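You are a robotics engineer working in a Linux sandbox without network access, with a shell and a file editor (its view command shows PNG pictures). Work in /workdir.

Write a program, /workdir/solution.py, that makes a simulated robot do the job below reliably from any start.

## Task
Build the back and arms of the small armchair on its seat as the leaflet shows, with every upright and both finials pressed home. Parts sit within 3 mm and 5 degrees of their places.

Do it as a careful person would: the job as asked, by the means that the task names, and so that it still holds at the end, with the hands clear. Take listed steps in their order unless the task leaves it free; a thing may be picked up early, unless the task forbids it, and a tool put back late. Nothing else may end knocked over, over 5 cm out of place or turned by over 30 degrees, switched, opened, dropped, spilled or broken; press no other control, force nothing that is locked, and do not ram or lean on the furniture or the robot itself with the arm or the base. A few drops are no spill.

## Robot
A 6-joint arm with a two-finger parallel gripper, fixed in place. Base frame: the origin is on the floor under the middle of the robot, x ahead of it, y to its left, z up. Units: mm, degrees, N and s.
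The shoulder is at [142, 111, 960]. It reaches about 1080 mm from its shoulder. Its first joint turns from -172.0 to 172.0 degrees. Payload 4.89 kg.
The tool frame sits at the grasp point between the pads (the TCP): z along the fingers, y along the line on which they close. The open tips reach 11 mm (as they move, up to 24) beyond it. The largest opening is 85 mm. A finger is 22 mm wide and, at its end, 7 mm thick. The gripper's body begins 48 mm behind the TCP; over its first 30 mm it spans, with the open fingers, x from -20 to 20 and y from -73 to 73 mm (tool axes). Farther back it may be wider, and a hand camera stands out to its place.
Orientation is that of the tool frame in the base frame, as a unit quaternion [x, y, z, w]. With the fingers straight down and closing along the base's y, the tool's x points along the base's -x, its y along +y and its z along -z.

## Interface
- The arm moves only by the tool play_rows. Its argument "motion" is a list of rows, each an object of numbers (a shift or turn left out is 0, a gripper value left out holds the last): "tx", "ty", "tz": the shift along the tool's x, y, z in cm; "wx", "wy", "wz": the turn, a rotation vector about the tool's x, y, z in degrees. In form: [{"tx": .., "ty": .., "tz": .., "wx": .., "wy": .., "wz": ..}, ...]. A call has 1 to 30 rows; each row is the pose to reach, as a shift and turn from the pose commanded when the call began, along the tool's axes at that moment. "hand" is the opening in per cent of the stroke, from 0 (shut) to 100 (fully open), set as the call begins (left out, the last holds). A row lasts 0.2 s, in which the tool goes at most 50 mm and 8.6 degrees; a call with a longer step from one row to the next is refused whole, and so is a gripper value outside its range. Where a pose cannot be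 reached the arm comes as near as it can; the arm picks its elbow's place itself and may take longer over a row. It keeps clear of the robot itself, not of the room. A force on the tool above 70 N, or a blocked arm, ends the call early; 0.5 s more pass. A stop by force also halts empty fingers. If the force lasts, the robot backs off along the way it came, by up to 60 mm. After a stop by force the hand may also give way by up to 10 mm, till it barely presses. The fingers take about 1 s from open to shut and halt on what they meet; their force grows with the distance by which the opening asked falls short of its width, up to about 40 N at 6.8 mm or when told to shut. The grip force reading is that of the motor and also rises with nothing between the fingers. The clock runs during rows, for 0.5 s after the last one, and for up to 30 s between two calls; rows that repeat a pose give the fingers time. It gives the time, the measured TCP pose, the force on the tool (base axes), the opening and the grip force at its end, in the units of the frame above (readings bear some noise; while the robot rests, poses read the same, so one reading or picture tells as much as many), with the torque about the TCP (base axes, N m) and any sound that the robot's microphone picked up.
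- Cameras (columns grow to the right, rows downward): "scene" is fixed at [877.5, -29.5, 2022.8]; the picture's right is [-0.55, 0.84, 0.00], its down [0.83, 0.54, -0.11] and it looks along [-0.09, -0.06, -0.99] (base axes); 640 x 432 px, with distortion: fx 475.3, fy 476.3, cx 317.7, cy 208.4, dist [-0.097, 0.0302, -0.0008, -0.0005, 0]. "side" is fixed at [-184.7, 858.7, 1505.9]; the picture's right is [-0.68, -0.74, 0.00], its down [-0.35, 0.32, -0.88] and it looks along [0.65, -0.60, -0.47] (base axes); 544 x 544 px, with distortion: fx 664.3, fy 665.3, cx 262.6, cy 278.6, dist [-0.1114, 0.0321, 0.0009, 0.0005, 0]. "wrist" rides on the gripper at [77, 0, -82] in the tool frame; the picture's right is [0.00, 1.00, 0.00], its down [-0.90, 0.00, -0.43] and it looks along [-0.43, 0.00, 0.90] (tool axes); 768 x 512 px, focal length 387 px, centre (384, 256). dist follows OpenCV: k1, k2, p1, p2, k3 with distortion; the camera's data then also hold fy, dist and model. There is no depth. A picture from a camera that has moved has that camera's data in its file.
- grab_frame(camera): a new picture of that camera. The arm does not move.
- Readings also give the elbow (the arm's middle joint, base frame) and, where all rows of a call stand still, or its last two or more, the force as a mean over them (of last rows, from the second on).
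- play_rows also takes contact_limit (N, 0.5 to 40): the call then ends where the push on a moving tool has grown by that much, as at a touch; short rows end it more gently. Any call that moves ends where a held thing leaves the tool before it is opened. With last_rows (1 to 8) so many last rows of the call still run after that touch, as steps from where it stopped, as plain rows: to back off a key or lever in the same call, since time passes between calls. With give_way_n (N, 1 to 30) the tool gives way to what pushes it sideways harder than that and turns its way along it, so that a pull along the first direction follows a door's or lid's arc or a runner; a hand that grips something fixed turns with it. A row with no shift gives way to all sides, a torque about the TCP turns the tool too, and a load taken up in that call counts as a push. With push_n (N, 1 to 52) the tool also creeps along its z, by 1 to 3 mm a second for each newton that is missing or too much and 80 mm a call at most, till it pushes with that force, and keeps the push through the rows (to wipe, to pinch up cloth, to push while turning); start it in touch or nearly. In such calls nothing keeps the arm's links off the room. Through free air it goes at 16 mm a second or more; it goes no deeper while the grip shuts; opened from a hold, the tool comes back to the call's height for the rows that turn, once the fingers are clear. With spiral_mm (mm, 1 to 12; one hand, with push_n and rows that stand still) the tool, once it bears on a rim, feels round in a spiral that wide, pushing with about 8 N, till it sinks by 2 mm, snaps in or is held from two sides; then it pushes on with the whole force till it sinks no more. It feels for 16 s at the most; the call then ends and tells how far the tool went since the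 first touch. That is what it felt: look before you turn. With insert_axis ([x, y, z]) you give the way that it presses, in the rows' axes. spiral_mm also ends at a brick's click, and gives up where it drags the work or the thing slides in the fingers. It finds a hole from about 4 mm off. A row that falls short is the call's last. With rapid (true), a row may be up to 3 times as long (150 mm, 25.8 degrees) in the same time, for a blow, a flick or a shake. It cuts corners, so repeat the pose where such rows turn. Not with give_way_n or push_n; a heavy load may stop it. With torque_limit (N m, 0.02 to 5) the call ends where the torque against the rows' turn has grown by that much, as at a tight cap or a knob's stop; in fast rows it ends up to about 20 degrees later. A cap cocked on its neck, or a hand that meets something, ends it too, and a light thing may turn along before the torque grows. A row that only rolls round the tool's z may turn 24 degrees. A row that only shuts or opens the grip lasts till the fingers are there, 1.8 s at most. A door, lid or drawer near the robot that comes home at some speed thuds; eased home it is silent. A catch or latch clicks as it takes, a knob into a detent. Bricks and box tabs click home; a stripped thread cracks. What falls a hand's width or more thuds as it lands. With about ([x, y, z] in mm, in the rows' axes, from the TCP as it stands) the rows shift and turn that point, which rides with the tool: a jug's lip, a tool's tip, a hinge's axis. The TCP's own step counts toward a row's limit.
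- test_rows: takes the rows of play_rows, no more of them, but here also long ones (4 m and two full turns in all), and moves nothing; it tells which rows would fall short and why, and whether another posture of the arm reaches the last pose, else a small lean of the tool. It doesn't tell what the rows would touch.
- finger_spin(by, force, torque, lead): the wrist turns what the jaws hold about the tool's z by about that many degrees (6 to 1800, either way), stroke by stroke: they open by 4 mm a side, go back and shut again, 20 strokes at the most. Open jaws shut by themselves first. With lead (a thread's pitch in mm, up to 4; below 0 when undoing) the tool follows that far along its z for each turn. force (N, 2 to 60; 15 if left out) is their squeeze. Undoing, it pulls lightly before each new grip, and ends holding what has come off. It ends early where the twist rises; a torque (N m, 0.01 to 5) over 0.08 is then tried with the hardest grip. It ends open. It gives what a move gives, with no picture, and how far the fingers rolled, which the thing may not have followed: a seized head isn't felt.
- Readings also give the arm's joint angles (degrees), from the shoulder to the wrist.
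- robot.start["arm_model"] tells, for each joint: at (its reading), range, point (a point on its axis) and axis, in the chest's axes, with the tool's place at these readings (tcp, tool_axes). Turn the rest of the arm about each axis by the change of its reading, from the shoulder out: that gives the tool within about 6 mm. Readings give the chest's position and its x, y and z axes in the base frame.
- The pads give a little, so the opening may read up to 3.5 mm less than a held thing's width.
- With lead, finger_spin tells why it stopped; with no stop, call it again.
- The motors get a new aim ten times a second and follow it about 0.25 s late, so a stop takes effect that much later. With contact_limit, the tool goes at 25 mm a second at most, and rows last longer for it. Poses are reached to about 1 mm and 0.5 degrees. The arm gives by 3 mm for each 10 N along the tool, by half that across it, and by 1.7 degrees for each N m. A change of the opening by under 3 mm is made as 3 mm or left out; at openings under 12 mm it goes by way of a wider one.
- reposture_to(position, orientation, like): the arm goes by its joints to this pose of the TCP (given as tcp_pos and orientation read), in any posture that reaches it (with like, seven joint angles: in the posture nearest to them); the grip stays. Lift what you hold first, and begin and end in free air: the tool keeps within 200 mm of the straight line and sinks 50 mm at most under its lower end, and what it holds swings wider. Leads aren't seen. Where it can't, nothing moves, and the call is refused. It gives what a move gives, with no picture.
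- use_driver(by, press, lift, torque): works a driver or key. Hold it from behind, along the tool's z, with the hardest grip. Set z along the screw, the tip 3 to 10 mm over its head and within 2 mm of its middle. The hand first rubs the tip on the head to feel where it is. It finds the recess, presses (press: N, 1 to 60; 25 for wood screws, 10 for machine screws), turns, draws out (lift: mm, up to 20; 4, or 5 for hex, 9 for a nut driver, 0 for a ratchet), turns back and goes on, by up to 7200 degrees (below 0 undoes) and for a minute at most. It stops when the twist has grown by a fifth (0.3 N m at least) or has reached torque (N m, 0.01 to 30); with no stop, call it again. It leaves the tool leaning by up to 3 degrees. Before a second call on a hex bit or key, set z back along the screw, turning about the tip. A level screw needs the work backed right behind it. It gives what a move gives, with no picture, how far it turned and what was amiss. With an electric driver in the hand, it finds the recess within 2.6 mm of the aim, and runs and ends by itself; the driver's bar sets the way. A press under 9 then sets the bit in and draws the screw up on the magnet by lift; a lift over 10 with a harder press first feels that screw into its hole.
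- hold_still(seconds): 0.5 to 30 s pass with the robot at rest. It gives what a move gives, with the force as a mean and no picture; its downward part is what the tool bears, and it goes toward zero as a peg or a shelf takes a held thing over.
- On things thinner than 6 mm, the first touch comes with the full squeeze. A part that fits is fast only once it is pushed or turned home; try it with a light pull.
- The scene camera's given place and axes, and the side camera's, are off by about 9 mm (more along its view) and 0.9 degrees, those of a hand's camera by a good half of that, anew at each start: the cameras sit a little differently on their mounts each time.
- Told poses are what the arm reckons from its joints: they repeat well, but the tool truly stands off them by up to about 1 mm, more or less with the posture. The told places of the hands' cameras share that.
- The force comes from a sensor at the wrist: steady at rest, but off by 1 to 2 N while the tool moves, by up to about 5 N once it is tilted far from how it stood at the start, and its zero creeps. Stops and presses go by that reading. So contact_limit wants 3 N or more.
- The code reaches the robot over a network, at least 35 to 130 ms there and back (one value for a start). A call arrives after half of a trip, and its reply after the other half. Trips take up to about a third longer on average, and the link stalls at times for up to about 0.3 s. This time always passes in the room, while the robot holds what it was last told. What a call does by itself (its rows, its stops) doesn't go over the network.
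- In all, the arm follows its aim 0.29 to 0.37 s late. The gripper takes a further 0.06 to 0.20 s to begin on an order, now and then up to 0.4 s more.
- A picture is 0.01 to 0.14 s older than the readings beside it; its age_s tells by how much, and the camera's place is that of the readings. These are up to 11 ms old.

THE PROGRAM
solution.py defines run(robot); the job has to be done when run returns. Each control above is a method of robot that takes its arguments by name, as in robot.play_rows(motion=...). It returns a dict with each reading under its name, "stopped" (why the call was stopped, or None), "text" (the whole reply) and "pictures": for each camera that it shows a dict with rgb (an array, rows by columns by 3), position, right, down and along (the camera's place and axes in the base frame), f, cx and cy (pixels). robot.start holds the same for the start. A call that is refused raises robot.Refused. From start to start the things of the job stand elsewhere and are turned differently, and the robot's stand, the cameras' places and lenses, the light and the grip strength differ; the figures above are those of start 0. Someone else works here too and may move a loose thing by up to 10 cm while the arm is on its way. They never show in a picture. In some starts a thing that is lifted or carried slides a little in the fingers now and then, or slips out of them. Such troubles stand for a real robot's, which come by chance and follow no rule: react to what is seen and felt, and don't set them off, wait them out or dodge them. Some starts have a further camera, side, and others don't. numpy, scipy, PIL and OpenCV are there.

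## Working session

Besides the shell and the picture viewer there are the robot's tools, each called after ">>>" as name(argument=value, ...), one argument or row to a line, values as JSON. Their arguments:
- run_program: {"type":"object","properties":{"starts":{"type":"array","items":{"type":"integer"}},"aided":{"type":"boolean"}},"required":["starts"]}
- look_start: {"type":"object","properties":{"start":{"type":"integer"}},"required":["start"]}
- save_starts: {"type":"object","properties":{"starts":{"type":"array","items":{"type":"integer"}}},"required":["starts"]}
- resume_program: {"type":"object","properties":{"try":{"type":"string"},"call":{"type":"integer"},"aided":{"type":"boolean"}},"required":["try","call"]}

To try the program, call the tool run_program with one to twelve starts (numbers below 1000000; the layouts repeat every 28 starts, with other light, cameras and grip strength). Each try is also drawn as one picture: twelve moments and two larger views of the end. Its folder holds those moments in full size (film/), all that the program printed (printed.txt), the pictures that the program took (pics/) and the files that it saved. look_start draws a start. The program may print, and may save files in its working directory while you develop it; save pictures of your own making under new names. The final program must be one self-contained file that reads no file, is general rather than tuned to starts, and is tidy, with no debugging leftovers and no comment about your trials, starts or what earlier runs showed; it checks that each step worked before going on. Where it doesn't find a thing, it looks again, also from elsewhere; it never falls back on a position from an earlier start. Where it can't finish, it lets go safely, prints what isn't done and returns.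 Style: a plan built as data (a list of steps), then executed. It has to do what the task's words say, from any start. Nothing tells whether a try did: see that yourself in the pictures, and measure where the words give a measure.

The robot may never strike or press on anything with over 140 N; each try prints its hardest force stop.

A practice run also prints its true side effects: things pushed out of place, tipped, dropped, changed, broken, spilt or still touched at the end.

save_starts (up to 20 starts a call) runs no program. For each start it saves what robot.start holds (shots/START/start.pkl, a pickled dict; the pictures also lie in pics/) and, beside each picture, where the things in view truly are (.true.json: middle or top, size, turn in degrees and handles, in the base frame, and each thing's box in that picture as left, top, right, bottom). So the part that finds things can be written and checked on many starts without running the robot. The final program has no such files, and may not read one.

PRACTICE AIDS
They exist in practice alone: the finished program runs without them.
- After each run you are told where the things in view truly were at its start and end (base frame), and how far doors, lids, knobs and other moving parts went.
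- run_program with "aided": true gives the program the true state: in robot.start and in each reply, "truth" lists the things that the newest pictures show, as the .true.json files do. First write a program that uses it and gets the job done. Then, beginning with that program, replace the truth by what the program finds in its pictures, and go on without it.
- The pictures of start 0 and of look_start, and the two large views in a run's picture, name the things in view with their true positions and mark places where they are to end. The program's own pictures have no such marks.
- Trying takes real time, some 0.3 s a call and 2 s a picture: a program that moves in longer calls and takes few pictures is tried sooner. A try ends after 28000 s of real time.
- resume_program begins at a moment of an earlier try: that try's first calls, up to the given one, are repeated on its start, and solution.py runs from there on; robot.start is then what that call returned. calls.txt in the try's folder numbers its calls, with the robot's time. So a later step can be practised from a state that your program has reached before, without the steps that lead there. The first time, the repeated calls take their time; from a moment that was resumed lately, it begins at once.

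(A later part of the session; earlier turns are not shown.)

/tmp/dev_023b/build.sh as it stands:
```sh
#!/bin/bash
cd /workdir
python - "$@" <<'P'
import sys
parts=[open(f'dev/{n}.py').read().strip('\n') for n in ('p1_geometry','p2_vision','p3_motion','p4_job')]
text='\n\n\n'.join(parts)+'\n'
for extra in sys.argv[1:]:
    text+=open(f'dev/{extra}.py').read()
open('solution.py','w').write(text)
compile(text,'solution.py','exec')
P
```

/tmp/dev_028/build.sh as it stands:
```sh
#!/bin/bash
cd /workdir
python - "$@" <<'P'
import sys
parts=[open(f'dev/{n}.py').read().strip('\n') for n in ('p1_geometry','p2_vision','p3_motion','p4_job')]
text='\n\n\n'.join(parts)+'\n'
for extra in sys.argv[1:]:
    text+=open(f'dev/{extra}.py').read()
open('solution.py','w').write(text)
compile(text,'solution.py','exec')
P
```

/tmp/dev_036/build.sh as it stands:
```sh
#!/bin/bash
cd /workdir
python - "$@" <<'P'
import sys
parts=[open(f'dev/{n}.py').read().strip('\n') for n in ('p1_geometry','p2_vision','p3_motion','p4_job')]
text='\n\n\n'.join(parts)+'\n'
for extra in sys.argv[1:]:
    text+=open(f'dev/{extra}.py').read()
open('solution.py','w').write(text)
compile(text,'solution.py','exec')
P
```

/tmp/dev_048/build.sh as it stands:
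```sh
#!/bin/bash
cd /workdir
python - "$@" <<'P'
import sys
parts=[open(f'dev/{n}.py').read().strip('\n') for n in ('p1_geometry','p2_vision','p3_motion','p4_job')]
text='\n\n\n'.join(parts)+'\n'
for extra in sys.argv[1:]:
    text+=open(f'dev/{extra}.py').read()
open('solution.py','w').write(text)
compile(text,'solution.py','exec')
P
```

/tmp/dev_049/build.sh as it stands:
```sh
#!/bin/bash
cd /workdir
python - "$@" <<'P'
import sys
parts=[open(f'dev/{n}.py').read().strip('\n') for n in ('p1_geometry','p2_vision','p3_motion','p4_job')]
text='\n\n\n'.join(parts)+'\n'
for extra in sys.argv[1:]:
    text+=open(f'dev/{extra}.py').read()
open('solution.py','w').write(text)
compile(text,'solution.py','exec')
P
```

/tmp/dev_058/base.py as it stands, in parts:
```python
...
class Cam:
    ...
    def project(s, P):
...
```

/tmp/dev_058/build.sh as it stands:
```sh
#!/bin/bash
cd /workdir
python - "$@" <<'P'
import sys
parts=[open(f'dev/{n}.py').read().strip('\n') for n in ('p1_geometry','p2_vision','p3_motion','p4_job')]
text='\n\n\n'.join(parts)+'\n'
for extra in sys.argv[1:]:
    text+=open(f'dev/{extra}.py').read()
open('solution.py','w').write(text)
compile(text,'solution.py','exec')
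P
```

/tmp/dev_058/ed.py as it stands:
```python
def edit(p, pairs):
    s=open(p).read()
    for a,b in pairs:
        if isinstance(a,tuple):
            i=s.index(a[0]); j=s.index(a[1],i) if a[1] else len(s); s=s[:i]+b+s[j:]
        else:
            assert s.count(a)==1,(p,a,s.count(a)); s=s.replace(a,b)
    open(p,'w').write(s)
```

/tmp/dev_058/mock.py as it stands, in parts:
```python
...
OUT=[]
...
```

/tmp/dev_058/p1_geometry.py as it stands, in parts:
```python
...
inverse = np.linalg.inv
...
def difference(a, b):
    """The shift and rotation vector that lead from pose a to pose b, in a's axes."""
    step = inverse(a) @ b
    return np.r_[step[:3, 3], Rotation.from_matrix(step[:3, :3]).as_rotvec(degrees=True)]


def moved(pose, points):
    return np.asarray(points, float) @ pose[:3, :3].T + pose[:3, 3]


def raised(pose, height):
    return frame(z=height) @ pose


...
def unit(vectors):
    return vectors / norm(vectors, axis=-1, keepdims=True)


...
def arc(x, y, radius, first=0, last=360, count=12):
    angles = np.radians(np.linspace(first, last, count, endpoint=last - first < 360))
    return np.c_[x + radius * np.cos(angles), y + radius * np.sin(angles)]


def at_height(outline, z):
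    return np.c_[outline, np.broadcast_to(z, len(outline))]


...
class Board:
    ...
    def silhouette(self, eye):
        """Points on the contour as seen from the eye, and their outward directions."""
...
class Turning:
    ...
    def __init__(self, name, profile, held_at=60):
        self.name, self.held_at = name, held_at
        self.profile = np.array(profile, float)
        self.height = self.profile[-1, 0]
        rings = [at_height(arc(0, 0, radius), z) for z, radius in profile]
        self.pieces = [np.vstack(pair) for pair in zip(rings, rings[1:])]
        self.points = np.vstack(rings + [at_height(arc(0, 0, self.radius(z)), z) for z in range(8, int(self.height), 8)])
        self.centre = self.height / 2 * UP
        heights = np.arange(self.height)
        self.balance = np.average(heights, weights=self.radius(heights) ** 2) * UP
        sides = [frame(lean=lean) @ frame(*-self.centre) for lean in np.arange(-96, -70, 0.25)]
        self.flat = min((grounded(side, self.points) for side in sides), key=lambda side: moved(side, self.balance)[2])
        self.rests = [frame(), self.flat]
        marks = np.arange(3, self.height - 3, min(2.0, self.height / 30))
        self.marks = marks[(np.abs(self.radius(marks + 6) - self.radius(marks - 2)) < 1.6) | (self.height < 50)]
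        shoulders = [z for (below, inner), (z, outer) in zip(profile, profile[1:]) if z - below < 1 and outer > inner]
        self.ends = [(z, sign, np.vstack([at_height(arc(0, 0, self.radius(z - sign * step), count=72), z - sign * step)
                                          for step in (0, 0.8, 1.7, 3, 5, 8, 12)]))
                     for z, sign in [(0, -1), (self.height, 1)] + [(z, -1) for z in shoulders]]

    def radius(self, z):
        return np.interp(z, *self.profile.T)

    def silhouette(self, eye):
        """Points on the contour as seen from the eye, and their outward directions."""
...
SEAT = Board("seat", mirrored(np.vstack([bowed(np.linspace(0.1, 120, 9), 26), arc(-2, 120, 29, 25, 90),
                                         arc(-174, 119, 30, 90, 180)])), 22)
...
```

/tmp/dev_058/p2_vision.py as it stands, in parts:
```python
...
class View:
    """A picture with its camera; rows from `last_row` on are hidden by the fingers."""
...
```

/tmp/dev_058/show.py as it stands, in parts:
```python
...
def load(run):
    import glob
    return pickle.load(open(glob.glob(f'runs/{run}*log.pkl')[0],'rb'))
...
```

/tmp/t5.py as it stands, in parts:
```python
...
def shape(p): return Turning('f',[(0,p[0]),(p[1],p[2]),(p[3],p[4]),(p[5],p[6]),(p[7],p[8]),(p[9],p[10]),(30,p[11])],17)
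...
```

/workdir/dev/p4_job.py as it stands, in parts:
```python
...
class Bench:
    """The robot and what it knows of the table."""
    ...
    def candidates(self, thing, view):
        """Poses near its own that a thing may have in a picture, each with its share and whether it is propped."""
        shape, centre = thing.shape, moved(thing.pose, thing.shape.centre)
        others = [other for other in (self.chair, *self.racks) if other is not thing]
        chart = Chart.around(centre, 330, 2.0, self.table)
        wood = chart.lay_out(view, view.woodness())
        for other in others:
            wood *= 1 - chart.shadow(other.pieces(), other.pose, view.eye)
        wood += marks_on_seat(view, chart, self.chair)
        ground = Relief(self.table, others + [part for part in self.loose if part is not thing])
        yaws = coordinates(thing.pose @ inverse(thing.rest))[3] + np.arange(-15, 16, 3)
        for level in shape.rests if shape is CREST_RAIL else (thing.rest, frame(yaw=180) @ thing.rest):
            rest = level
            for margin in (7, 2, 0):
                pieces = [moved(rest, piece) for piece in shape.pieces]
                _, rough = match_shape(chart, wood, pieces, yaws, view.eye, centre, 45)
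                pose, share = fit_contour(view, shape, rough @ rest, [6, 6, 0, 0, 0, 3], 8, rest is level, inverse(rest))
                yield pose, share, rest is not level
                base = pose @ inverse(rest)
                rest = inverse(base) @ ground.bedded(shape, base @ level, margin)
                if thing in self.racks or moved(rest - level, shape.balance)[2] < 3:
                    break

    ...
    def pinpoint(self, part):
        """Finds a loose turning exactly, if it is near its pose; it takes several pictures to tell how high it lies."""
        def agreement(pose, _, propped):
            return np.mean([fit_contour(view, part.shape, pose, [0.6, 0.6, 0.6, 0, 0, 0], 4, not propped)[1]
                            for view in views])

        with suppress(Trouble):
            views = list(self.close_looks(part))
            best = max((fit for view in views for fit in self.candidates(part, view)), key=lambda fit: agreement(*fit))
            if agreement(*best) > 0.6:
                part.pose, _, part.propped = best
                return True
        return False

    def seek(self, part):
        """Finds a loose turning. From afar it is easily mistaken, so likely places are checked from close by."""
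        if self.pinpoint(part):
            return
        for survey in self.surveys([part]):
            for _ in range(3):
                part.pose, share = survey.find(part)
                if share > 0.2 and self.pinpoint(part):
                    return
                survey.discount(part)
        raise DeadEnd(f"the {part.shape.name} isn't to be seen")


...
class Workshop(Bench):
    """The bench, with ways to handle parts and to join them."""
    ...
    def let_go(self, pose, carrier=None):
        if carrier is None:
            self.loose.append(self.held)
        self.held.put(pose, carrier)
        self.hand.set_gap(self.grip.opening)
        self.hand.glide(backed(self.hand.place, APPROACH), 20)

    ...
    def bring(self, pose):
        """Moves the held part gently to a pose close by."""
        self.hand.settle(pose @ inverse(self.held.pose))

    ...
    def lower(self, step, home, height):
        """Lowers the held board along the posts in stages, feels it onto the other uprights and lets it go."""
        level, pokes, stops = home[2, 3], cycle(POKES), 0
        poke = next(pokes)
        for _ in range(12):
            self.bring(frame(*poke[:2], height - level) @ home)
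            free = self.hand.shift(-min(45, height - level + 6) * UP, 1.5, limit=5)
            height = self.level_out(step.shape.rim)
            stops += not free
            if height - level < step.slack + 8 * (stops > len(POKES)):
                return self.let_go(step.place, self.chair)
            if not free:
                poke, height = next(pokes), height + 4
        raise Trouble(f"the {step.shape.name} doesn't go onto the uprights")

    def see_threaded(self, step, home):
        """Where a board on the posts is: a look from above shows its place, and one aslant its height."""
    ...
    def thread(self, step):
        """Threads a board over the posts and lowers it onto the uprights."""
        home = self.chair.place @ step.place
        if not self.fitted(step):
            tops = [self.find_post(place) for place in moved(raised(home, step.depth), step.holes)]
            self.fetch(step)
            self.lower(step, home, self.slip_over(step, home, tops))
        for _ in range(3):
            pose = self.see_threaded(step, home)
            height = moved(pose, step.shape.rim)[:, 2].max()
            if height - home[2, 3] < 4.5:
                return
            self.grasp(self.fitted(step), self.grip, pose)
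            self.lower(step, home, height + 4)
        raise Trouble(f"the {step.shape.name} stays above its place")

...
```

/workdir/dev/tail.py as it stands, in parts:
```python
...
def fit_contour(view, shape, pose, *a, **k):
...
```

>>> resume_program(
  try="runs/058_start119",
  call=815,
  aided=true,
)

```text
start 119: the program ran to its end; ended at 1643 s after 123 calls; force stops 0; side effects: none; picture: runs/062_start119/film.png
truly, at the start (base frame, mm): chair arm middle [791.0, -418.0, 749.0], turned -90.0 degrees; chair arm middle [791.0, -499.0, 749.0], turned -86.0 degrees; curved crest rail middle [916.0, 348.0, 761.0], turned -176.0 degrees; back post middle [885.0, 219.0, 883.0], turned -92.0 degrees; back post middle [883.0, 163.0, 883.0], turned -92.0 degrees; long spindle middle [829.0, 222.0, 863.0], turned -92.0 degrees; long spindle middle [827.0, 166.0, 863.0], turned -92.0 degrees; long spindle middle [773.0, 224.0, 863.0], turned -92.0 degrees; long spindle middle [771.0, 168.0, 863.0], turned -92.0 degrees; long spindle middle [716.0, 198.0, 863.0], turned -92.0 degrees; arm stump middle [918.0, -288.0, 814.0], turned -95.0 degrees; arm stump middle [913.0, -344.0, 814.0], turned -95.0 degrees; short spindle middle [862.0, -284.0, 814.0], turned -95.0 degrees; short spindle middle [858.0, -339.0, 814.0], turned -95.0 degrees; ball finial middle [807.0, -279.0, 791.0], turned -95.0 degrees; ball finial middle [802.0, -335.0, 791.0], turned -95.0 degrees
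truly, at the end (base frame, mm): chair arm middle [809.0, -171.0, 876.0], turned -90.0 degrees; chair arm middle [808.0, 69.0, 876.0], turned -90.0 degrees; curved crest rail middle [903.0, -51.0, 983.0], turned -90.0 degrees; back post middle [897.0, 69.0, 882.0], turned -143.0 degrees; back post middle [897.0, -171.0, 882.0], turned -116.0 degrees; long spindle middle [913.0, 25.0, 861.0], turned -106.0 degrees; long spindle middle [913.0, -127.0, 861.0], turned -53.0 degrees; long spindle middle [921.0, -13.0, 861.0], turned -115.0 degrees; long spindle middle [921.0, -89.0, 861.0], turned -46.0 degrees; long spindle middle [924.0, -51.0, 861.0], turned -112.0 degrees; arm stump middle [733.0, -171.0, 812.0], turned -91.0 degrees; arm stump middle [733.0, 69.0, 812.0], turned -98.0 degrees; short spindle middle [816.0, -171.0, 812.0], turned -89.0 degrees; short spindle middle [816.0, 69.0, 812.0], turned -67.0 degrees; ball finial middle [807.0, -279.0, 791.0], turned -95.0 degrees; ball finial middle [802.0, -335.0, 791.0], turned -95.0 degrees
ed in row 13: touch  
[910] fit#16 see_in_hand 0.90 crest rail moved [ 0.   0.6 -0.7  1.5  0.2 -0. ] share 0.90 yaw -0.1 true-fit [-0.8  0.1 -4.9] yaw -90.0 tilt 0
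[912] level 7.9
[915]    shift<lower<thread {'contact_limit': 5} [ 919.9  -13.9 1011.5] F [ 0.4 -0.1 -2.3] M0.07 gap 21.6 32.9 stopped in row 4: touch  
[916] fit#17 see_in_hand 0.92 crest rail moved [ 0.2  0.1 -0.2  0.4  0.   0.1] share 0.92 yaw 0.2 true-fit [-0.6 -0.3 -4. ] yaw -90.0 tilt 1
[918] level 12.4
[921]    shift<lower<thread {'contact_limit': 5} [ 918.4  -16.5 1004.4] F [ 0.  -0.4 -0.6] M0.22 gap 21.6 32.8 stopped in row 12: touch  
[922] fit#18 see_in_hand 0.82 0.36 crest rail moved [-0.4  0.5 -0.4  0.9  0.1 -0.3] share 0.82 yaw -0.0 true-fit [ 0.2 -0.6 -3.9] yaw -90.0 tilt 0
[925] level 5.7
[926]    set_gap<let_go<lower {'hand': 37.6} [ 918.1  -16.4 1006.2] F [-0.8 -0.5 -0.9] M0.13 gap 31.9 0.0   
[936] fit#19 threaded 0.96,0.96@-0.1 0.91,0.91@1.4 0.24,0.22@11.5 top 1.0 crest rail moved [-2.7 -1.  -0.1  0.  -1.8  0.1] share 0.96 yaw 0.3 true-fit [ 0.6  0.2 -0.9] yaw -90.0 tilt 2
.                                                                                                                                                                                                                                                                                                                                                                                                                                                                                                                                                                                                                                                                                                                            
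.                                                                                                                                                                                                                                                                                                                                                                                                                                                                                                                                                                                                                                                                                                                            
calls 938 real 399 cpu 22
```

```bash
cd /workdir; grep -E "threaded|TROUBLE|level|confirm|inhand|see_in_hand|grasp" runs/062_start119/printed.txt | sed -E 's/  +/ /g' | cut -c1-210 | tail -14
```

```text
[888] fit#12 confirm crest rail moved [ 1.3 2.6 -0. 0. -0. -0. ] share 0.85 yaw 0.4 true-fit [-1.4 -2.6 -5.6] yaw -90.0 tilt 1
[891] fit#13 confirm crest rail moved [ 0. 1.5 -0. 0. -0. -0. ] share 0.75 yaw 0.4 true-fit [-0.2 -1.4 -5.6] yaw -90.0 tilt 1
[892] set_gap<grasp<thread {'hand': 0.0} [ 921.8 -18.3 1005.5] F [-0.9 0.5 0.9] M0.16 gap 21.6 33.2 
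[897] fit#14 see_in_hand 0.83 0.25 crest rail moved [ 0.4 0.7 -0.7 1.7 0.3 0.1] share 0.83 yaw -0.0 true-fit [-0.5 -0.3 -5.3] yaw -90.0 tilt 0
[899] level 8.9
[903] fit#15 see_in_hand 0.90 crest rail moved [-0.1 0.3 -0.3 0.7 0.1 0. ] share 0.90 yaw 0.3 true-fit [-0.8 0.1 -5.2] yaw -90.0 tilt 1
[905] level 12.6
[910] fit#16 see_in_hand 0.90 crest rail moved [ 0. 0.6 -0.7 1.5 0.2 -0. ] share 0.90 yaw -0.1 true-fit [-0.8 0.1 -4.9] yaw -90.0 tilt 0
[912] level 7.9
[916] fit#17 see_in_hand 0.92 crest rail moved [ 0.2 0.1 -0.2 0.4 0. 0.1] share 0.92 yaw 0.2 true-fit [-0.6 -0.3 -4. ] yaw -90.0 tilt 1
[918] level 12.4
[922] fit#18 see_in_hand 0.82 0.36 crest rail moved [-0.4 0.5 -0.4 0.9 0.1 -0.3] share 0.82 yaw -0.0 true-fit [ 0.2 -0.6 -3.9] yaw -90.0 tilt 0
[925] level 5.7
[936] fit#19 threaded 0.96,0.96@-0.1 0.91,0.91@1.4 0.24,0.22@11.5 top 1.0 crest rail moved [-2.7 -1. -0.1 0. -1.8 0.1] share 0.96 yaw 0.3 true-fit [ 0.6 0.2 -0.9] yaw -90.0 tilt 2
```

```bash
cd /workdir; cat > dev/t_ends.py <<'E'
import sys,glob,pickle,numpy as np
np.set_printoptions(suppress=True,linewidth=200,precision=1,sign=' ',floatmode='fixed')
bow=lambda y:26*(1-(y/120)**2)
for f in sorted(sum((glob.glob(f'runs/{p}/log.pkl') for p in sys.argv[1:]),[])):
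    L=pickle.load(open(f,'rb'))
    if not L or not L[-1]['truth']: continue
    T=L[-1]['truth']; g=lambda n:np.array([x['centre'] for x in T if n in x['name']])
    if len(g('rail'))<1 or abs(g('rail')[0,2]-983)>2 or len(g('stump'))<2 or len(g('short sp'))<2 or len(g('long sp'))<5 or len(g('post'))<2 or len(g('chair arm'))<2: continue
    srt=lambda a:a[np.argsort(a[:,1])]
    P=np.vstack([srt(g('stump')),srt(g('short sp'))])[:,:2]
    M=np.array([(-166,-120),(-166,120),(-83,-120),(-83,120)],float)
    a,b=M-M.mean(0),P-P.mean(0); t=np.arctan2((a[:,0]*b[:,1]-a[:,1]*b[:,0]).sum(),(a*b).sum())
    R=np.array([[np.cos(t),-np.sin(t)],[np.sin(t),np.cos(t)]]); loc=lambda p:(p[:,:2]-P.mean(0))@R+M.mean(0)
    fin=g('finial'); fin=fin[abs(fin[:,2]-1020)<2]
    S=pickle.load(open(f.replace('log','states'),'rb')); C=np.array(S[max(S)]['chair'][1])
    shift=P.mean(0)-(C[:2,:2]@M.mean(0)+C[:2,3])
    print(f[5:-8].ljust(14),'seat',shift,'rail',loc(g('rail'))[0]-[7.8,0],'tilt',[x['tilt'] for x in T if 'rail' in x['name']][0],'posts',(loc(srt(g('post')))-[(0,-120),(0,120)]).ravel(),'fin',(loc(fin)-[0,-120])[0] if len(fin) else '')
E
python dev/t_ends.py '05[89]_*' '06*' '049_*' '035_*' '028_*'
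```

```text
028_start56    seat [-2.1  0.2] rail [-0.3  0.5] tilt 1 posts [-0.1  0.5  0.1  0.5] fin [-0.1  0.5]
028_start59    seat [-0.0 -0.2] rail [-0.6  0.2] tilt 1 posts [ 0.5  0.2  0.0  0.2] fin [ 0.5  0.2]
028_start63    seat [ 0.1 -0.5] rail [-0.3 -0.8] tilt 1 posts [ 0.1  0.1 -0.1 -0.9] fin [ 0.1  0.1]
028_start65    seat [ 0.7  0.8] rail [-0.1 -0.2] tilt 0 posts [-0.5 -0.2 -0.0 -0.2] fin [-0.5 -0.2]
028_start66    seat [ 0.5 -1.3] rail [-0.8  0.0] tilt 1 posts [ 0.0  0.0 -1.0  0.0] fin [ 0.0  0.0]
028_start67    seat [-0.1  0.2] rail [ 0.2 -1.0] tilt 1 posts [ 0.0  0.0  1.0 -1.0] fin [ 0.0  0.0]
028_start75    seat [ 0.6 -0.2] rail [-0.8  1.0] tilt 1 posts [ 0.0  0.0 -1.0  1.0] fin [ 0.0  0.0]
028_start77    seat [-0.8 -0.1] rail [ 0.4  0.2] tilt 1 posts [ 0.5  0.2  0.0  0.2] fin [ 0.5  0.2]
028_start78    seat [-0.0 -0.2] rail [ 0.7  0.0] tilt 0 posts [-0.5  0.0  0.5  0.0] fin [-0.5  0.0]
028_start79    seat [ 0.4  0.1] rail [-0.8  0.0] tilt 1 posts [-1.0  0.0  0.0  0.0] fin [-1.0  0.0]
035_start5035  seat [ 0.1  0.0] rail [ 0.2 -1.0] tilt 1 posts [ 0.0 -1.0  0.0 -1.0] fin [ 0.0 -1.0]
035_start5046  seat [-0.5 -0.4] rail [-0.3  0.5] tilt 1 posts [-0.1  0.5  0.1  0.5] fin [-0.1 -0.5]
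035_start5050  seat [-0.3  0.1] rail [-0.8  0.0] tilt 1 posts [ 0.0  0.0  0.0  0.0] fin [ 0.0  0.0]
035_start5073  seat [-0.9  0.8] rail [-0.3  0.2] tilt 2 posts [ 0.1  0.1 -0.1  0.1] fin [ 0.1  0.1]
035_start5084  seat [-0.7  0.7] rail [-0.8  0.0] tilt 1 posts [-1.0  0.0  0.0  0.0] fin [ 0.0  0.0]
035_start5091  seat [ 0.0  0.5] rail [-0.8  0.0] tilt 1 posts [ 0.0  0.0  0.0  0.0] fin [ 0.0  0.0]
035_start5111  seat [ 0.3  0.2] rail [-1.3 -0.5] tilt 1 posts [ 0.1 -0.5 -0.1 -0.5] fin [-1.0 -1.5]
035_start5115  seat [-0.6  0.5] rail [-0.8 -0.5] tilt 1 posts [ 0.5 -0.5 -0.4 -0.5] fin [ 0.4  0.5]
035_start5117  seat [-0.4  0.5] rail [-0.3  0.5] tilt 1 posts [ 0.1  0.5 -0.1  0.5] fin [ 0.1  0.5]
035_start61    seat [ 0.2 -0.1] rail [-0.8  0.0] tilt 1 posts [ 0.0  0.0  0.0  0.0] fin [ 0.0  0.0]
035_start72    seat [ 0.2 -0.7] rail [-1.8  1.0] tilt 1 posts [ 0.0  0.0 -1.0  1.0] fin [ 0.0  0.0]
049_start100   seat [-0.1  0.7] rail [-0.8  0.0] tilt 1 posts [ 0.0  0.0  0.0  0.0] fin [ 0.0  0.0]
049_start102   seat [ 0.1  0.6] rail [ 0.2  0.0] tilt 1 posts [ 0.0  0.0  1.0  0.0] fin [ 0.0  0.0]
049_start105   seat [ 0.3  0.5] rail [-0.8  0.0] tilt 1 posts [ 0.0  0.0  0.0  0.0] fin [ 0.0  0.0]
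049_start109   seat [ 0.7 -0.0] rail [-1.3 -0.2] tilt 1 posts [-0.1 -0.1  0.1 -0.1] fin [-0.1 -0.1]
049_start87    seat [-0.4  0.5] rail [ 0.2  0.0] tilt 1 posts [ 0.0  0.0  0.0  0.0] fin [ 0.0  0.0]
049_start88    seat [-0.4  0.1] rail [ 0.2  0.0] tilt 1 posts [ 0.0  0.0  0.0  0.0] fin [ 0.0  0.0]
049_start95    seat [ 0.9 -0.1] rail [-1.3  0.5] tilt 1 posts [-0.1 -0.5 -0.9  0.5] fin [-0.1 -0.5]
058_start104   seat [ 0.1 -0.4] rail [-0.8  0.0] tilt 1 posts [ 0.0  0.0  0.0  0.0] fin [ 0.0  0.0]
058_start106   seat [ 0.6  1.3] rail [ 0.2  0.0] tilt 1 posts [ 0.0  0.0  0.0  0.0] fin [ 0.0  0.0]
058_start110   seat [ 0.7  0.4] rail [-0.8  1.0] tilt 1 posts [ 0.0  1.0  0.0  1.0] fin [ 0.0  1.0]
058_start117   seat [ 0.0 -0.5] rail [-0.8  0.0] tilt 1 posts [ 0.0  0.0  0.0  0.0] fin [ 0.0  0.0]
058_start118   seat [-0.3  0.8] rail [-0.8  0.0] tilt 1 posts [ 0.0  0.0 -1.0  0.0] fin [ 0.0 -1.0]
058_start119   seat [ 1.7  0.6] rail [-0.3  0.5] tilt 1 posts [ 0.1  0.5 -0.1  0.5] fin [ 1.1  0.5]
058_start120   seat [ 1.2 -0.7] rail [-0.8  0.0] tilt 1 posts [ 0.0  0.0  0.0  0.0] fin [ 0.0  0.0]
058_start121   seat [ 0.1 -0.1] rail [-0.8  0.2] tilt 1 posts [-0.1  0.2  0.1  0.2] fin [-0.1  0.2]
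058_start122   seat [-1.0 -1.0] rail [ 0.2  0.0] tilt 1 posts [ 0.0  0.0  1.0  0.0] fin [ 0.0  0.0]
058_start124   seat [ 0.7 -0.7] rail [ 1.2  0.0] tilt 1 posts [ 0.0  0.0  1.0  0.0] fin 
058_start84    seat [ 0.6 -0.4] rail [-0.8  0.0] tilt 1 posts [ 0.0  0.0  0.0  0.0] fin [ 0.0  0.0]
059_start123   seat [-0.2 -1.1] rail [-0.8  2.8] tilt 1 posts [ 0.1  0.8 -0.1  0.8] fin 
061_start119   seat [ 2.2  0.1] rail [ 1.2 -0.7] tilt 1 posts [-0.0 -0.6  2.0 -0.6] fin 
062_start119   seat [ 1.2 -0.4] rail [-3.8  0.0] tilt 2 posts [-2.0  0.0 -2.0  0.0] fin 
```

```bash
cd /workdir; ls runs/061_start119/pics | tail -8; sed -n '/^SEAT/,/^[A-Z_]* = [0-9]/p' dev/p1_geometry.py | head -20; cat > dev/t_seat2.py <<'E'
import sys,glob,pickle,json
for n in ('p1_geometry','p2_vision'): exec(open(f'dev/{n}.py').read())
np.set_printoptions(suppress=True,linewidth=200,precision=1)
run=sys.argv[1]
S=pickle.load(open(f'runs/{run}/states.pkl','rb')); s=S[max(S)]; C=np.array(s['chair'][1]); mount=np.array(s['mount'])
tiles=[]
for n in sys.argv[2:]:
    f=glob.glob(f'runs/{run}/pics/*{n}_wrist.png')[0]
    d=json.load(open(f[:-3]+'json')); d['rgb']=cv2.imread(f)[...,::-1]
    v=View(d,FINGER_ROW); v.pose=v.told@mount
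    for green in (True,False):
        p,share=fit_contour(v,SEAT,C,[1.5,1.5,0,0,0,0.4],6,green)
        print(n,green,difference(C,p),moved(p,[-124,0,0])-moved(C,[-124,0,0]),round(share,2))
    im=np.ascontiguousarray(d['rgb'][...,::-1])
    for u in v.project(moved(p,SEAT.silhouette(moved(inverse(p),v.eye))[0])): cv2.circle(im,tuple(int(a) for a in u),1,(0,0,255),-1)
    tiles.append(im)
cv2.imwrite('pics/show.png',np.hstack(tiles)[:, :])
E
cat runs/061_start119/pics/$(ls runs/061_start119/pics | tail -2 | head -1) | head -c 600
```

```text
939_wrist.json
939_wrist.png
947_wrist.json
947_wrist.png
959_wrist.json
959_wrist.png
961_wrist.json
961_wrist.png
SEAT = Board("seat", mirrored(np.vstack([bowed(np.linspace(0.1, 120, 9), 26), arc(-2, 120, 29, 25, 90),
                                         arc(-174, 119, 30, 90, 180)])), 22)
SEAT.pieces += [Board.solid(cleat * [1, sign], 14) for sign in (-1, 1) for cleat in (
    rectangle(-26, 158, 44, 18), rectangle(-133, 158, 44, 18), rectangle(59, 43, 18, 44), rectangle(-213, 43, 18, 44))]
LEAFLET = Board("leaflet", rectangle(0, 0, 174, 420), 277)
LEAFLET.pieces = [at_height(rectangle(x, 0, 14.5, 420), 1.6 * (rectangle(x, 0, 14.5, 420)[:, 0] + 87))
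                  for x in np.linspace(-80, 80, 12)]

# What each rack holds, as (shape, x, y, z) in the rack's frame.
STOCK = {
    TALL_RACK: [(LONG_SPINDLE, -84, 0, 8)] + [(shape, x, y, 8) for shape, x in (
        (LONG_SPINDLE, -28), (LONG_SPINDLE, 28), (BACK_POST, 84)) for y in (-28, 28)],
    SHORT_RACK: [(shape, x, y, z) for shape, x, z in (
        (FINIAL, -56, 36), (SHORT_SPINDLE, 0, 8), (ARM_STUMP, 56, 8)) for y in (-28, 28)],
}

# The seat's frame lies on the table midway between the posts, x toward the back.
FOOT = SEAT.height - HOLE_DEPTH
SIDES = (-120, 120)
SPINDLE_ROW = (-76, -38, 0, 38, 76)
{"position": [709.9, -38.9, 1154.1], "right": [0.0555, 0.9985, -0.0023], "down": [0.4151, -0.0209, 0.9095], "along": [0.9081, -0.0513, -0.4157], "f": 387.0, "cx": 384.0, "cy": 256.0, "age_s": 0.109}
```

```bash
cd /workdir; sed -i "s#S=pickle.load(open(f'runs/{run}/states.pkl','rb'))#S=pickle.load(open(f'runs/{run}/states.pkl','rb'))#" dev/t_seat2.py; python dev/t_seat2.py 061_start119 959 961;  ls runs/062_start119/pics | tail -4
```

```text
959 True [ 2.   0.8  0.   0.   0.  -0.2] [1.9 1.2 0. ] 0.25
959 False [ 0.9  3.3  0.   0.   0.  -0.3] [0.9 4.  0. ] 0.58
961 True [-0.  0.  0.  0.  0. -0.] [0. 0. 0.] 0.0
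961 False [-0.  0.  0.  0.  0. -0.] [0. 0. 0.] 0.0
986_wrist.json
986_wrist.png
998_wrist.json
998_wrist.png
```

View /workdir/pics/show.png

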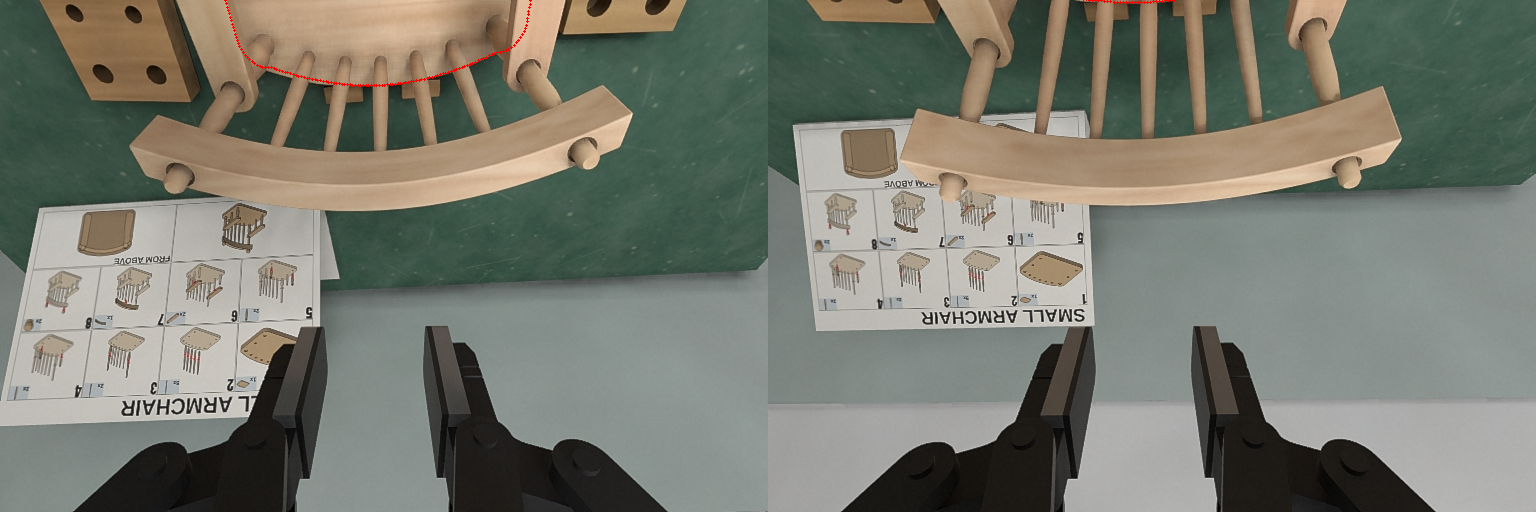

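```bash
cd /workdir; python - <<'E'
import sys; sys.path.insert(0,'dev')
from ed import edit
edit('dev/p4_job.py',[
('''                return self.let_go(step.place, self.chair)
''','''                with suppress(Trouble):
                    self.bring(raised(home, height + 1 - level))
                return self.let_go(step.place, self.chair)
'''),
('''        """Lowers the held board along the posts in stages, feels it onto the other uprights and lets it go."""
''','''        """Lowers the held board along the posts in stages, feels it onto the other uprights and lets it go.

        One that stops a little short wherever it is tried may be home after all, and have slid in the fingers.
        """
'''),
('''        for _ in range(3):
            pose = self.see_threaded(step, home)
''','''        for retaken in range(3):
            pose = self.see_threaded(step, home)
'''),
('''            if height - home[2, 3] < 4.5:
''','''            if height - home[2, 3] < 4.5 and (retaken or norm(moved(pose - home, step.shape.centre)[:2]) < 2.2):
'''),
])
E
dev/build.sh tail; awk 'length>120{print FILENAME":"FNR": "length}' dev/p[1-4]*.py; (seq 0 27 | xargs -P2 -n7 python dev/mock.py) 2>&1 | cut -c1-150 | tail -30
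```

```text
dev/p1_geometry.py:151: 121
dev/p4_job.py:297: 121
14 ['<module>', 'thread', 'see_threaded', 'look_at', 'travel', 'way_to'] there is no free way for the hand ['12/12', '12/6', '12/12', '12/6', '12/12',
14 [ 798. -101.] 12/12 12/6 12/12 12/6 12/12 12/9 12/12 12/12 12/12 12/12 12/12 6(-115,0,-0,0)/12 12(-115,0,-0,0)/12 12(0,-90,-0,0)/9 <put on crest ra
Traceback (most recent call last):
  File "/workdir/dev/mock.py", line 74, in <module>
    try: step.action(s,step)
         ~~~~~~~~~~~^^^^^^^^
  File "<string>", line 815, in thread
  File "<string>", line 547, in fetch
  File "<string>", line 518, in find
AttributeError: 'Hand' object has no attribute 'shape'
15 ['<module>', 'thread', 'see_threaded', 'look_at', 'travel', 'way_to'] there is no free way for the hand ['12/12', '12/6', '12/9', '12/6', '12/12', 
15 [857. -11.] 12/12 12/6 12/9 12/6 12/12 12/9 12/12 12/12 12/12 9/12 12/12 12(-115,0,-0,0)/12 6(-115,0,-0,0)/12 12(0,-90,-0,0)/9 <put on crest rail: 
16 ['<module>', 'thread', 'see_threaded', 'look_at', 'travel', 'way_to'] there is no free way for the hand ['12(-3,90,30,0)->[720. 320.]', '12/12', '1
16 ['<module>', 'thread', 'fetch', 'take', 'take', 'grasp', 'come_to', 'travel', 'way_to'] there is no free way for the hand ['12(-3,90,30,0)->[720. 3
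16 [ 898. -150.] 12(-3,90,30,0)->[720. 320.] 12/12 12/6 12/6 12/6 12/9 12/9 12/12 12/12 12/12 12/12 12/12 DRAG55 12(-111,0,-15,0)/12 12(-117,0,10,0)/1
21 ['<module>', 'thread', 'see_threaded', 'look_at', 'travel', 'way_to'] there is no free way for the hand ['12(-38,0,-30,0)->[680. 240.]', '12/12', '
Traceback (most recent call last):
  File "/workdir/dev/mock.py", line 74, in <module>
    try: step.action(s,step)
         ~~~~~~~~~~~^^^^^^^^
  File "<string>", line 815, in thread
  File "<string>", line 547, in fetch
  File "<string>", line 518, in find
AttributeError: 'Hand' object has no attribute 'shape'
17 ['<module>', 'thread', 'see_threaded', 'look_at', 'travel', 'way_to'] there is no free way for the hand ['12/12', '12/9', '12/9', '12/9', '12/12', 
17 [ 850. -100.] 12/12 12/9 12/9 12/9 12/12 12/9 12/12 12/12 12/12 12/12 12/12 12(-115,0,-0,0)/12 12(-117,0,10,0)/12 <put on chair arm: there is no fr
18 hidden
19 ['<module>', 'thread', 'see_threaded', 'look_at', 'travel', 'way_to'] there is no free way for the hand ['12/12', '12/9', '12/6', '12/6', '12/12', 
19 [845.  -3.] 12/12 12/9 12/6 12/6 12/12 12/9 12/12 12/12 12/12 12/12 12/12 3(-117,0,10,0)/12 12(-120,0,20,0)/12 <put on chair arm: there is no free 
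20 hidden
```

```bash
cd /workdir; cat dev/mock.py
```

```text
"""planning only, on the saved starts with true places"""
import pickle,json,time,sys,os
for n in ('p1_geometry','p2_vision','p3_motion','p4_job'): exec(open(f'dev/{n}.py').read())
np.set_printoptions(suppress=True,linewidth=200,precision=0)
def world(i):
    d=pickle.load(open(f'shots/{i}/start.pkl','rb'))
    T=[]
    for cam in ('scene','side','wrist'):
        f=f'shots/{i}/pics/000_{cam}.true.json'
        if os.path.exists(f):
            for x in json.load(open(f))['things']:
                if not any(y['centre']==x['centre'] for y in T): T.append(x)
    class R: start=d; Refused=KeyError
    s=Workshop(R); v=View(d['pictures']['scene']); s.table_top=table_top(v); sv=Survey(v,*s.table_top)
    by=lambda n:[x for x in T if x['name']==n]
    s.chair.pose,share=sv.find(s.chair); s.leaflet.pose,_=sv.find(s.leaflet)
    if share<0.55 or len(by('back post'))<2 or len(by('arm stump'))<2 or len(by('chair arm'))<2 or not by('curved crest rail'): return None
    for rack,n,off in ((s.racks[0],'back post',84),(s.racks[1],'arm stump',56)):
        c=np.mean([x['centre'] for x in by(n)],0); rack.pose=frame(c[0],c[1],740,by(n)[0]['yaw']+90)@frame(-off)
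    sv.discount(s.chair); sv.discount(s.racks[0]); p,sh=sv.find(s.racks[1])
    if sh>0.8:
        s.scene_error=frame(*(s.racks[1].pose-p)[:2,3]); s.chair.pose=s.scene_error@s.chair.pose; s.leaflet.pose=s.scene_error@s.leaflet.pose; s.table_top[0].shift(s.scene_error)
    s.loose=[Thing(CHAIR_ARM,frame(*x['centre'][:2],740,x['yaw']+90)@frame(89.3)) for x in by('chair arm')]
    x=by('curved crest rail')[0]; s.loose.append(Thing(CREST_RAIL,frame(*x['centre'][:2],740,x['yaw']+90)@frame(-8)))
    return s
OUT=[]
def setpose(h,p,gap=None):
    h.reading=dict(tcp_pos=p[:3,3],orientation=Rotation.from_matrix(p[:3,:3]).as_quat(),finger_gap=h.gap if gap is None else gap,contact_force=[0,0,0])
    return True
Hand.glide=lambda h,g,step=0,**k:setpose(h,g)
def _shift(h,way,step,limit=None):
    setpose(h,frame(*way)@h.place); return not(limit and way[2]<0)
Hand.shift=_shift
Hand.press=lambda *a:True
Hand.lift=lambda h,z:setpose(h,raised(h.place,z))
Hand.set_gap=lambda h,g:setpose(h,h.place,g or h.width)
Bench.look=lambda *a:None
turned_as_seen=lambda v,p:p
Hand.relax=lambda *a:None
def _locate(s,t):
    c=moved(t.pose,t.shape.centre); s.look_at(moved(t.pose,np.vstack(t.shape.pieces)),bearing(c),25,330)
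Bench.locate=_locate
fit_contour=lambda v,sh,p,*a,**k:(p,1)
_take=Workshop.take
def take(s,part,g,pose):
    s.hand.width=g.width; co=coordinates(g.pose@FINGERS_DOWN); sh=part.shape
    r=roomiest(s.relief(part),pose,g.entry,g.opening,LIFT,False)[1]
    OUT.append(str(r)+(f'({co[0] if sh is CHAIR_ARM else co[1]:.0f},{co[3]:.0f},{co[4]:.0f},{g.roll})' if isinstance(sh,Board) else f'({co[4]:.0f})' if sh is FINIAL else '' if g.hinge[2,3]==60 else f'@{g.hinge[2,3]:.0f}'))
    _take(s,part,g,pose)
Workshop.take=take
def enter(s,step,home):
    OUT[-1]+='/'+str(roomiest(s.relief(),home,s.grip.pose,s.grip.opening,step.lift,False)[1])
    if step.place[2,3]==FOOT and not s.relief().leeway([raised(home@frame(-18),HOLE_DEPTH)@s.grip.pose],hand_points(round(s.grip.width))): OUT[-1]+='T!'
    vp=s.viewpoint(step,home); s.travel(vp)
    s.bring(home)
Workshop.enter=enter
post_top=lambda v,place,g:(1,place)
Workshop.slip_over=lambda s,step,home,tops:enter(s,step,home)
Workshop.lower=lambda *a:None
_drag=Workshop.drag
def drag(s,b):
    p=b.pose; _drag(s,b); OUT.append(f'DRAG{norm(b.pose-p):.0f}')
Workshop.drag=drag
_put=Workshop.put_down
def put(s,spot): OUT[-1]+=f'->{moved(spot,s.held.shape.centre)[:2]}'; _put(s,spot)
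Workshop.put_down=put
if __name__=='__main__':
  for i in map(int,sys.argv[1:]):
    s=world(i)
    if s is None: print(i,'hidden'); continue
    t=time.time(); setpose(s.hand,PARKING[0]); OUT.clear(); worst=0
    for step in PLAN[1:]:
        t1=time.time()
        try: step.action(s,step)
        except Trouble as e:
            import traceback; print(i,[f.name for f in traceback.extract_tb(e.__traceback__)],e,OUT,s.hand.place[:3,3])
            OUT.append(f'<{step.name}: {e}>')
            if s.hand.load: s.held.put(step.place if step.shape else NOWHERE,s.chair)
            setpose(s.hand,PARKING[0])
        worst=max(worst,time.time()-t1)
    print(i,s.chair.pose[:2,3],*OUT,f't={time.time()-t:.0f}/{worst:.0f}',flush=True)
```

```bash
cd /workdir; python - <<'E'
import sys; sys.path.insert(0,'dev')
from ed import edit
edit('dev/mock.py',[("Workshop.lower=lambda *a:None","""Workshop.lower=lambda s,step,*a:s.let_go(step.place,s.chair)
_thr=Workshop.see_threaded
def thr(s,step,home):
    Bench.look=lambda b,*a:OUT.append('v%.0f'%np.degrees(np.arccos(unit(moved(b.hand.place,CAMERA)-moved(home,step.shape.centre))[2])))
    try: return _thr(s,step,home)
    finally: Bench.look=lambda *a:None
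Workshop.see_threaded=thr""")])
edit('dev/p1_geometry.py',[('''        self.points = np.vstack(rings + [at_height(arc(0, 0, self.radius(z)), z) for z in range(8, int(self.height), 8)])
''','''        rings += [at_height(arc(0, 0, self.radius(z)), z) for z in range(8, int(self.height), 8)]
        self.points = np.vstack(rings)
''')])
edit('dev/p4_job.py',[('''                pose, share = fit_contour(view, shape, rough @ rest, [6, 6, 0, 0, 0, 3], 8, rest is level, inverse(rest))
                yield pose, share, rest is not level
''','''                propped = rest is not level
                pose, share = fit_contour(view, shape, rough @ rest, [6, 6, 0, 0, 0, 3], 8, not propped, inverse(rest))
                yield pose, share, propped
''')])
E
(seq 0 27 | xargs -P2 -n7 python dev/mock.py) 2>&1 | sed -E 's/ (12|9|6)\/(12|9|6)//g' | cut -c1-190 | tail -30
```

```text
7 [896. -47.] 12(-115,0,-0,0)/12 v9 v49 12(-115,0,-0,0)/12 v9 v49 12(-30,-96,-0,8)->[760. 360.] 12(33,96,-30,0)/9 v30 v50 12(30)/12 12(30)/12 t=31/11
8 [ 793. -102.] 12/3 12(-115,0,-0,0)/12 v9 v49 12(-115,0,-0,0)/12 v9 v49 12(0,-90,-0,0)/9 v10 v50 12(30)/9 12(30)/9 t=20/4
0 [899. -42.] 12(-115,0,-0,0)/12 v9 v49 DRAG55 DRAG55 12(-115,0,-0,0)/12 v9 v49 12(0,-90,-0,0)->[760. 440.] 12(43,98,-30,0)/9 v30 v50 12(30)/9 12(30)/9 t=61/40
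9 [802.   1.] 12(-115,0,-0,0)/12 v9 v49 12(-115,0,-0,0)/12 v9 v49 12(0,-90,-0,0)/9 v10 v50 12(30)/12 12(30)/12 t=20/2
1 [797. -53.] 12(-128,0,-0,0)/12 v9 v49 12(-120,0,20,0)/12 v9 v49 12(0,-90,-0,0)/9 v10 v50 12(30)/12 12(30)/12 t=20/3
10 [ 796. -153.] 12(-115,0,-0,0)/12 v9 v49 12(-115,0,-0,0)/12 v9 v49 12(0,90,-0,0)/6 v10 v50 6(30)/9 12(30)/12 t=19/3
2 [845.   1.] 12(-115,0,-0,0)/12 v9 v49 12(-115,0,-0,0)/12 v9 v49 12(2,-90,15,0)/9 v20 v50 12(30)/12 12(30)/12 t=18/3
3 hidden
4 [847. -52.] 12(63,-78,30,-16)->[800. 320.] 12(-115,0,-0,0)/12 v9 v49 12(-115,0,-0,0)/12 v9 v49 12(0,-90,-0,0)/6 v20 v50 12(30)/12 12(30)/12 t=26/8
11 [ 899. -150.] 12/3 12(-117,0,10,0)/12 v9 v49 DRAG55 DRAG55 DRAG55 12(-115,0,-0,0)/12 v9 v49 12(0,90,-0,0)->[800. 280.] 12(13,92,-30,0)/12 v30 v50 12(30)/12 12(30)/12 t=42/21
5 [801.  51.] 12(-115,0,-0,0)/12 v9 v49 12(-115,0,-0,0)/12 v9 v49 12(0,90,-0,0)/9 v10 v50 12(30)/9 12(30)/12 t=17/2
12 [ 853. -101.] 3(-115,0,-0,0)/12 v9 v49 12(-115,0,-0,0)/12 v9 v49 12(-2,-90,-15,0)/9 v20 v50 12(30)/12 12(30)/12 t=19/2
6 [ 800. -103.] 12(-41,180,15,0)->[ 600. -520.] 12(-115,0,-0,0)/12 v9 v49 12(-115,0,-0,0)/12 v9 v49 12(0,-90,-0,0)/9 v10 v50 12(30)/12 12(30)/12 t=20/5
13 [845.  45.] 6(-111,0,-15,0)/12 v9 v49 12(-117,0,10,0)/12 v9 v49 12(0,90,-0,0)/9 v20 v50 12(30)/12 12(30)/12 t=19/3
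14 [ 798. -101.] 6(-115,0,-0,0)/12 v9 v49 12(-115,0,-0,0)/12 v9 v49 12(0,-90,-0,0)/9 v10 v50 12(30)/12 12(30)/12 t=18/2
15 [857. -11.] 12(-115,0,-0,0)/12 v9 v49 6(-115,0,-0,0)/12 v9 v49 12(0,-90,-0,0)/9 v20 v50 9(30)/12 12(30)/12 t=19/2
21 [ 896. -100.] 12(-38,0,-30,0)->[680. 240.] 12(-115,0,-0,0)/12 v9 v49 3(-130,0,10,0)/12 v9 v49 12(0,-90,-0,0)->[760. 320.] 12(42,-82,15,0)/9 v30 v50 12(30)/12 12(30)/12 t=47/26
16 [ 898. -150.] 12(-3,90,30,0)->[720. 320.] DRAG55 12(-111,0,-15,0)/12 v9 v49 12(-117,0,10,0)/12 v9 v49 12(13,92,-30,0)/12 v30 v50 12(30)/9 12(30)/12 t=22/6
17 [ 850. -100.] 12(-115,0,-0,0)/12 v9 v49 12(-117,0,10,0)/12 v9 v49 12(0,-90,-0,0)/9 v20 v50 12(30)/12 12(30)/12 t=16/2
22 [ 897. -100.] 12(-89,0,-30,0)->[ 680. -440.] 12(-115,0,-0,0)/12 v9 v49 3(-115,0,-0,0)/12 v9 v49 12(0,90,-0,0)->[800. 320.] 12(13,92,-30,0)/12 v30 v50 12(30)/9 12(30)/9 t=29/11
18 hidden
19 [845.  -3.] 3(-117,0,10,0)/12 v9 v49 12(-120,0,20,0)/12 v9 v49 12(0,90,-0,0)/9 v20 v50 12(30)/12 12(30)/12 t=16/2
20 hidden
23 [745. -50.] 12(-115,0,-0,0)/12 v9 v49 12(-115,0,-0,0)/12 v9 v49 12(0,-90,-0,0)/9 v10 v50 12(30)/12 12(30)/12 t=19/3
24 [ 751. -146.] 12(-115,0,-0,0)/12 v9 v49 12(-111,0,-15,0)/12 v9 v49 12(0,-90,-0,0)/9 v10 v50 12(30)/12 12(30)/12 t=21/3
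25 [804.  43.] 12/3 12(-115,0,-0,0)/12 v9 v49 12(-115,0,-0,0)/12 v9 v49 12(0,-90,-0,0)/9 v10 v50 12(30)/12 12(30)/12 t=17/2
26 [850. -99.] 12(-91,180,15,0)->[ 640. -600.] 12/3 12(-115,0,-0,0)/12 v9 v49 9(-115,0,-0,0)/12 v9 v49 12(0,-90,-0,0)/9 v20 v50 12(30)/9 12(30)/9 t=19/4
27 [799.  57.] 12/3 12(-115,0,-0,0)/12 v9 v49 12(-115,0,-0,0)/12 v9 v49 12(0,-90,-0,0)/9 v10 v50 12(30)/9 12(30)/9 t=18/3
```

```bash
cd /workdir; dev/build.sh tail; wc -l solution.py
```

```text
2146 solution.py
```

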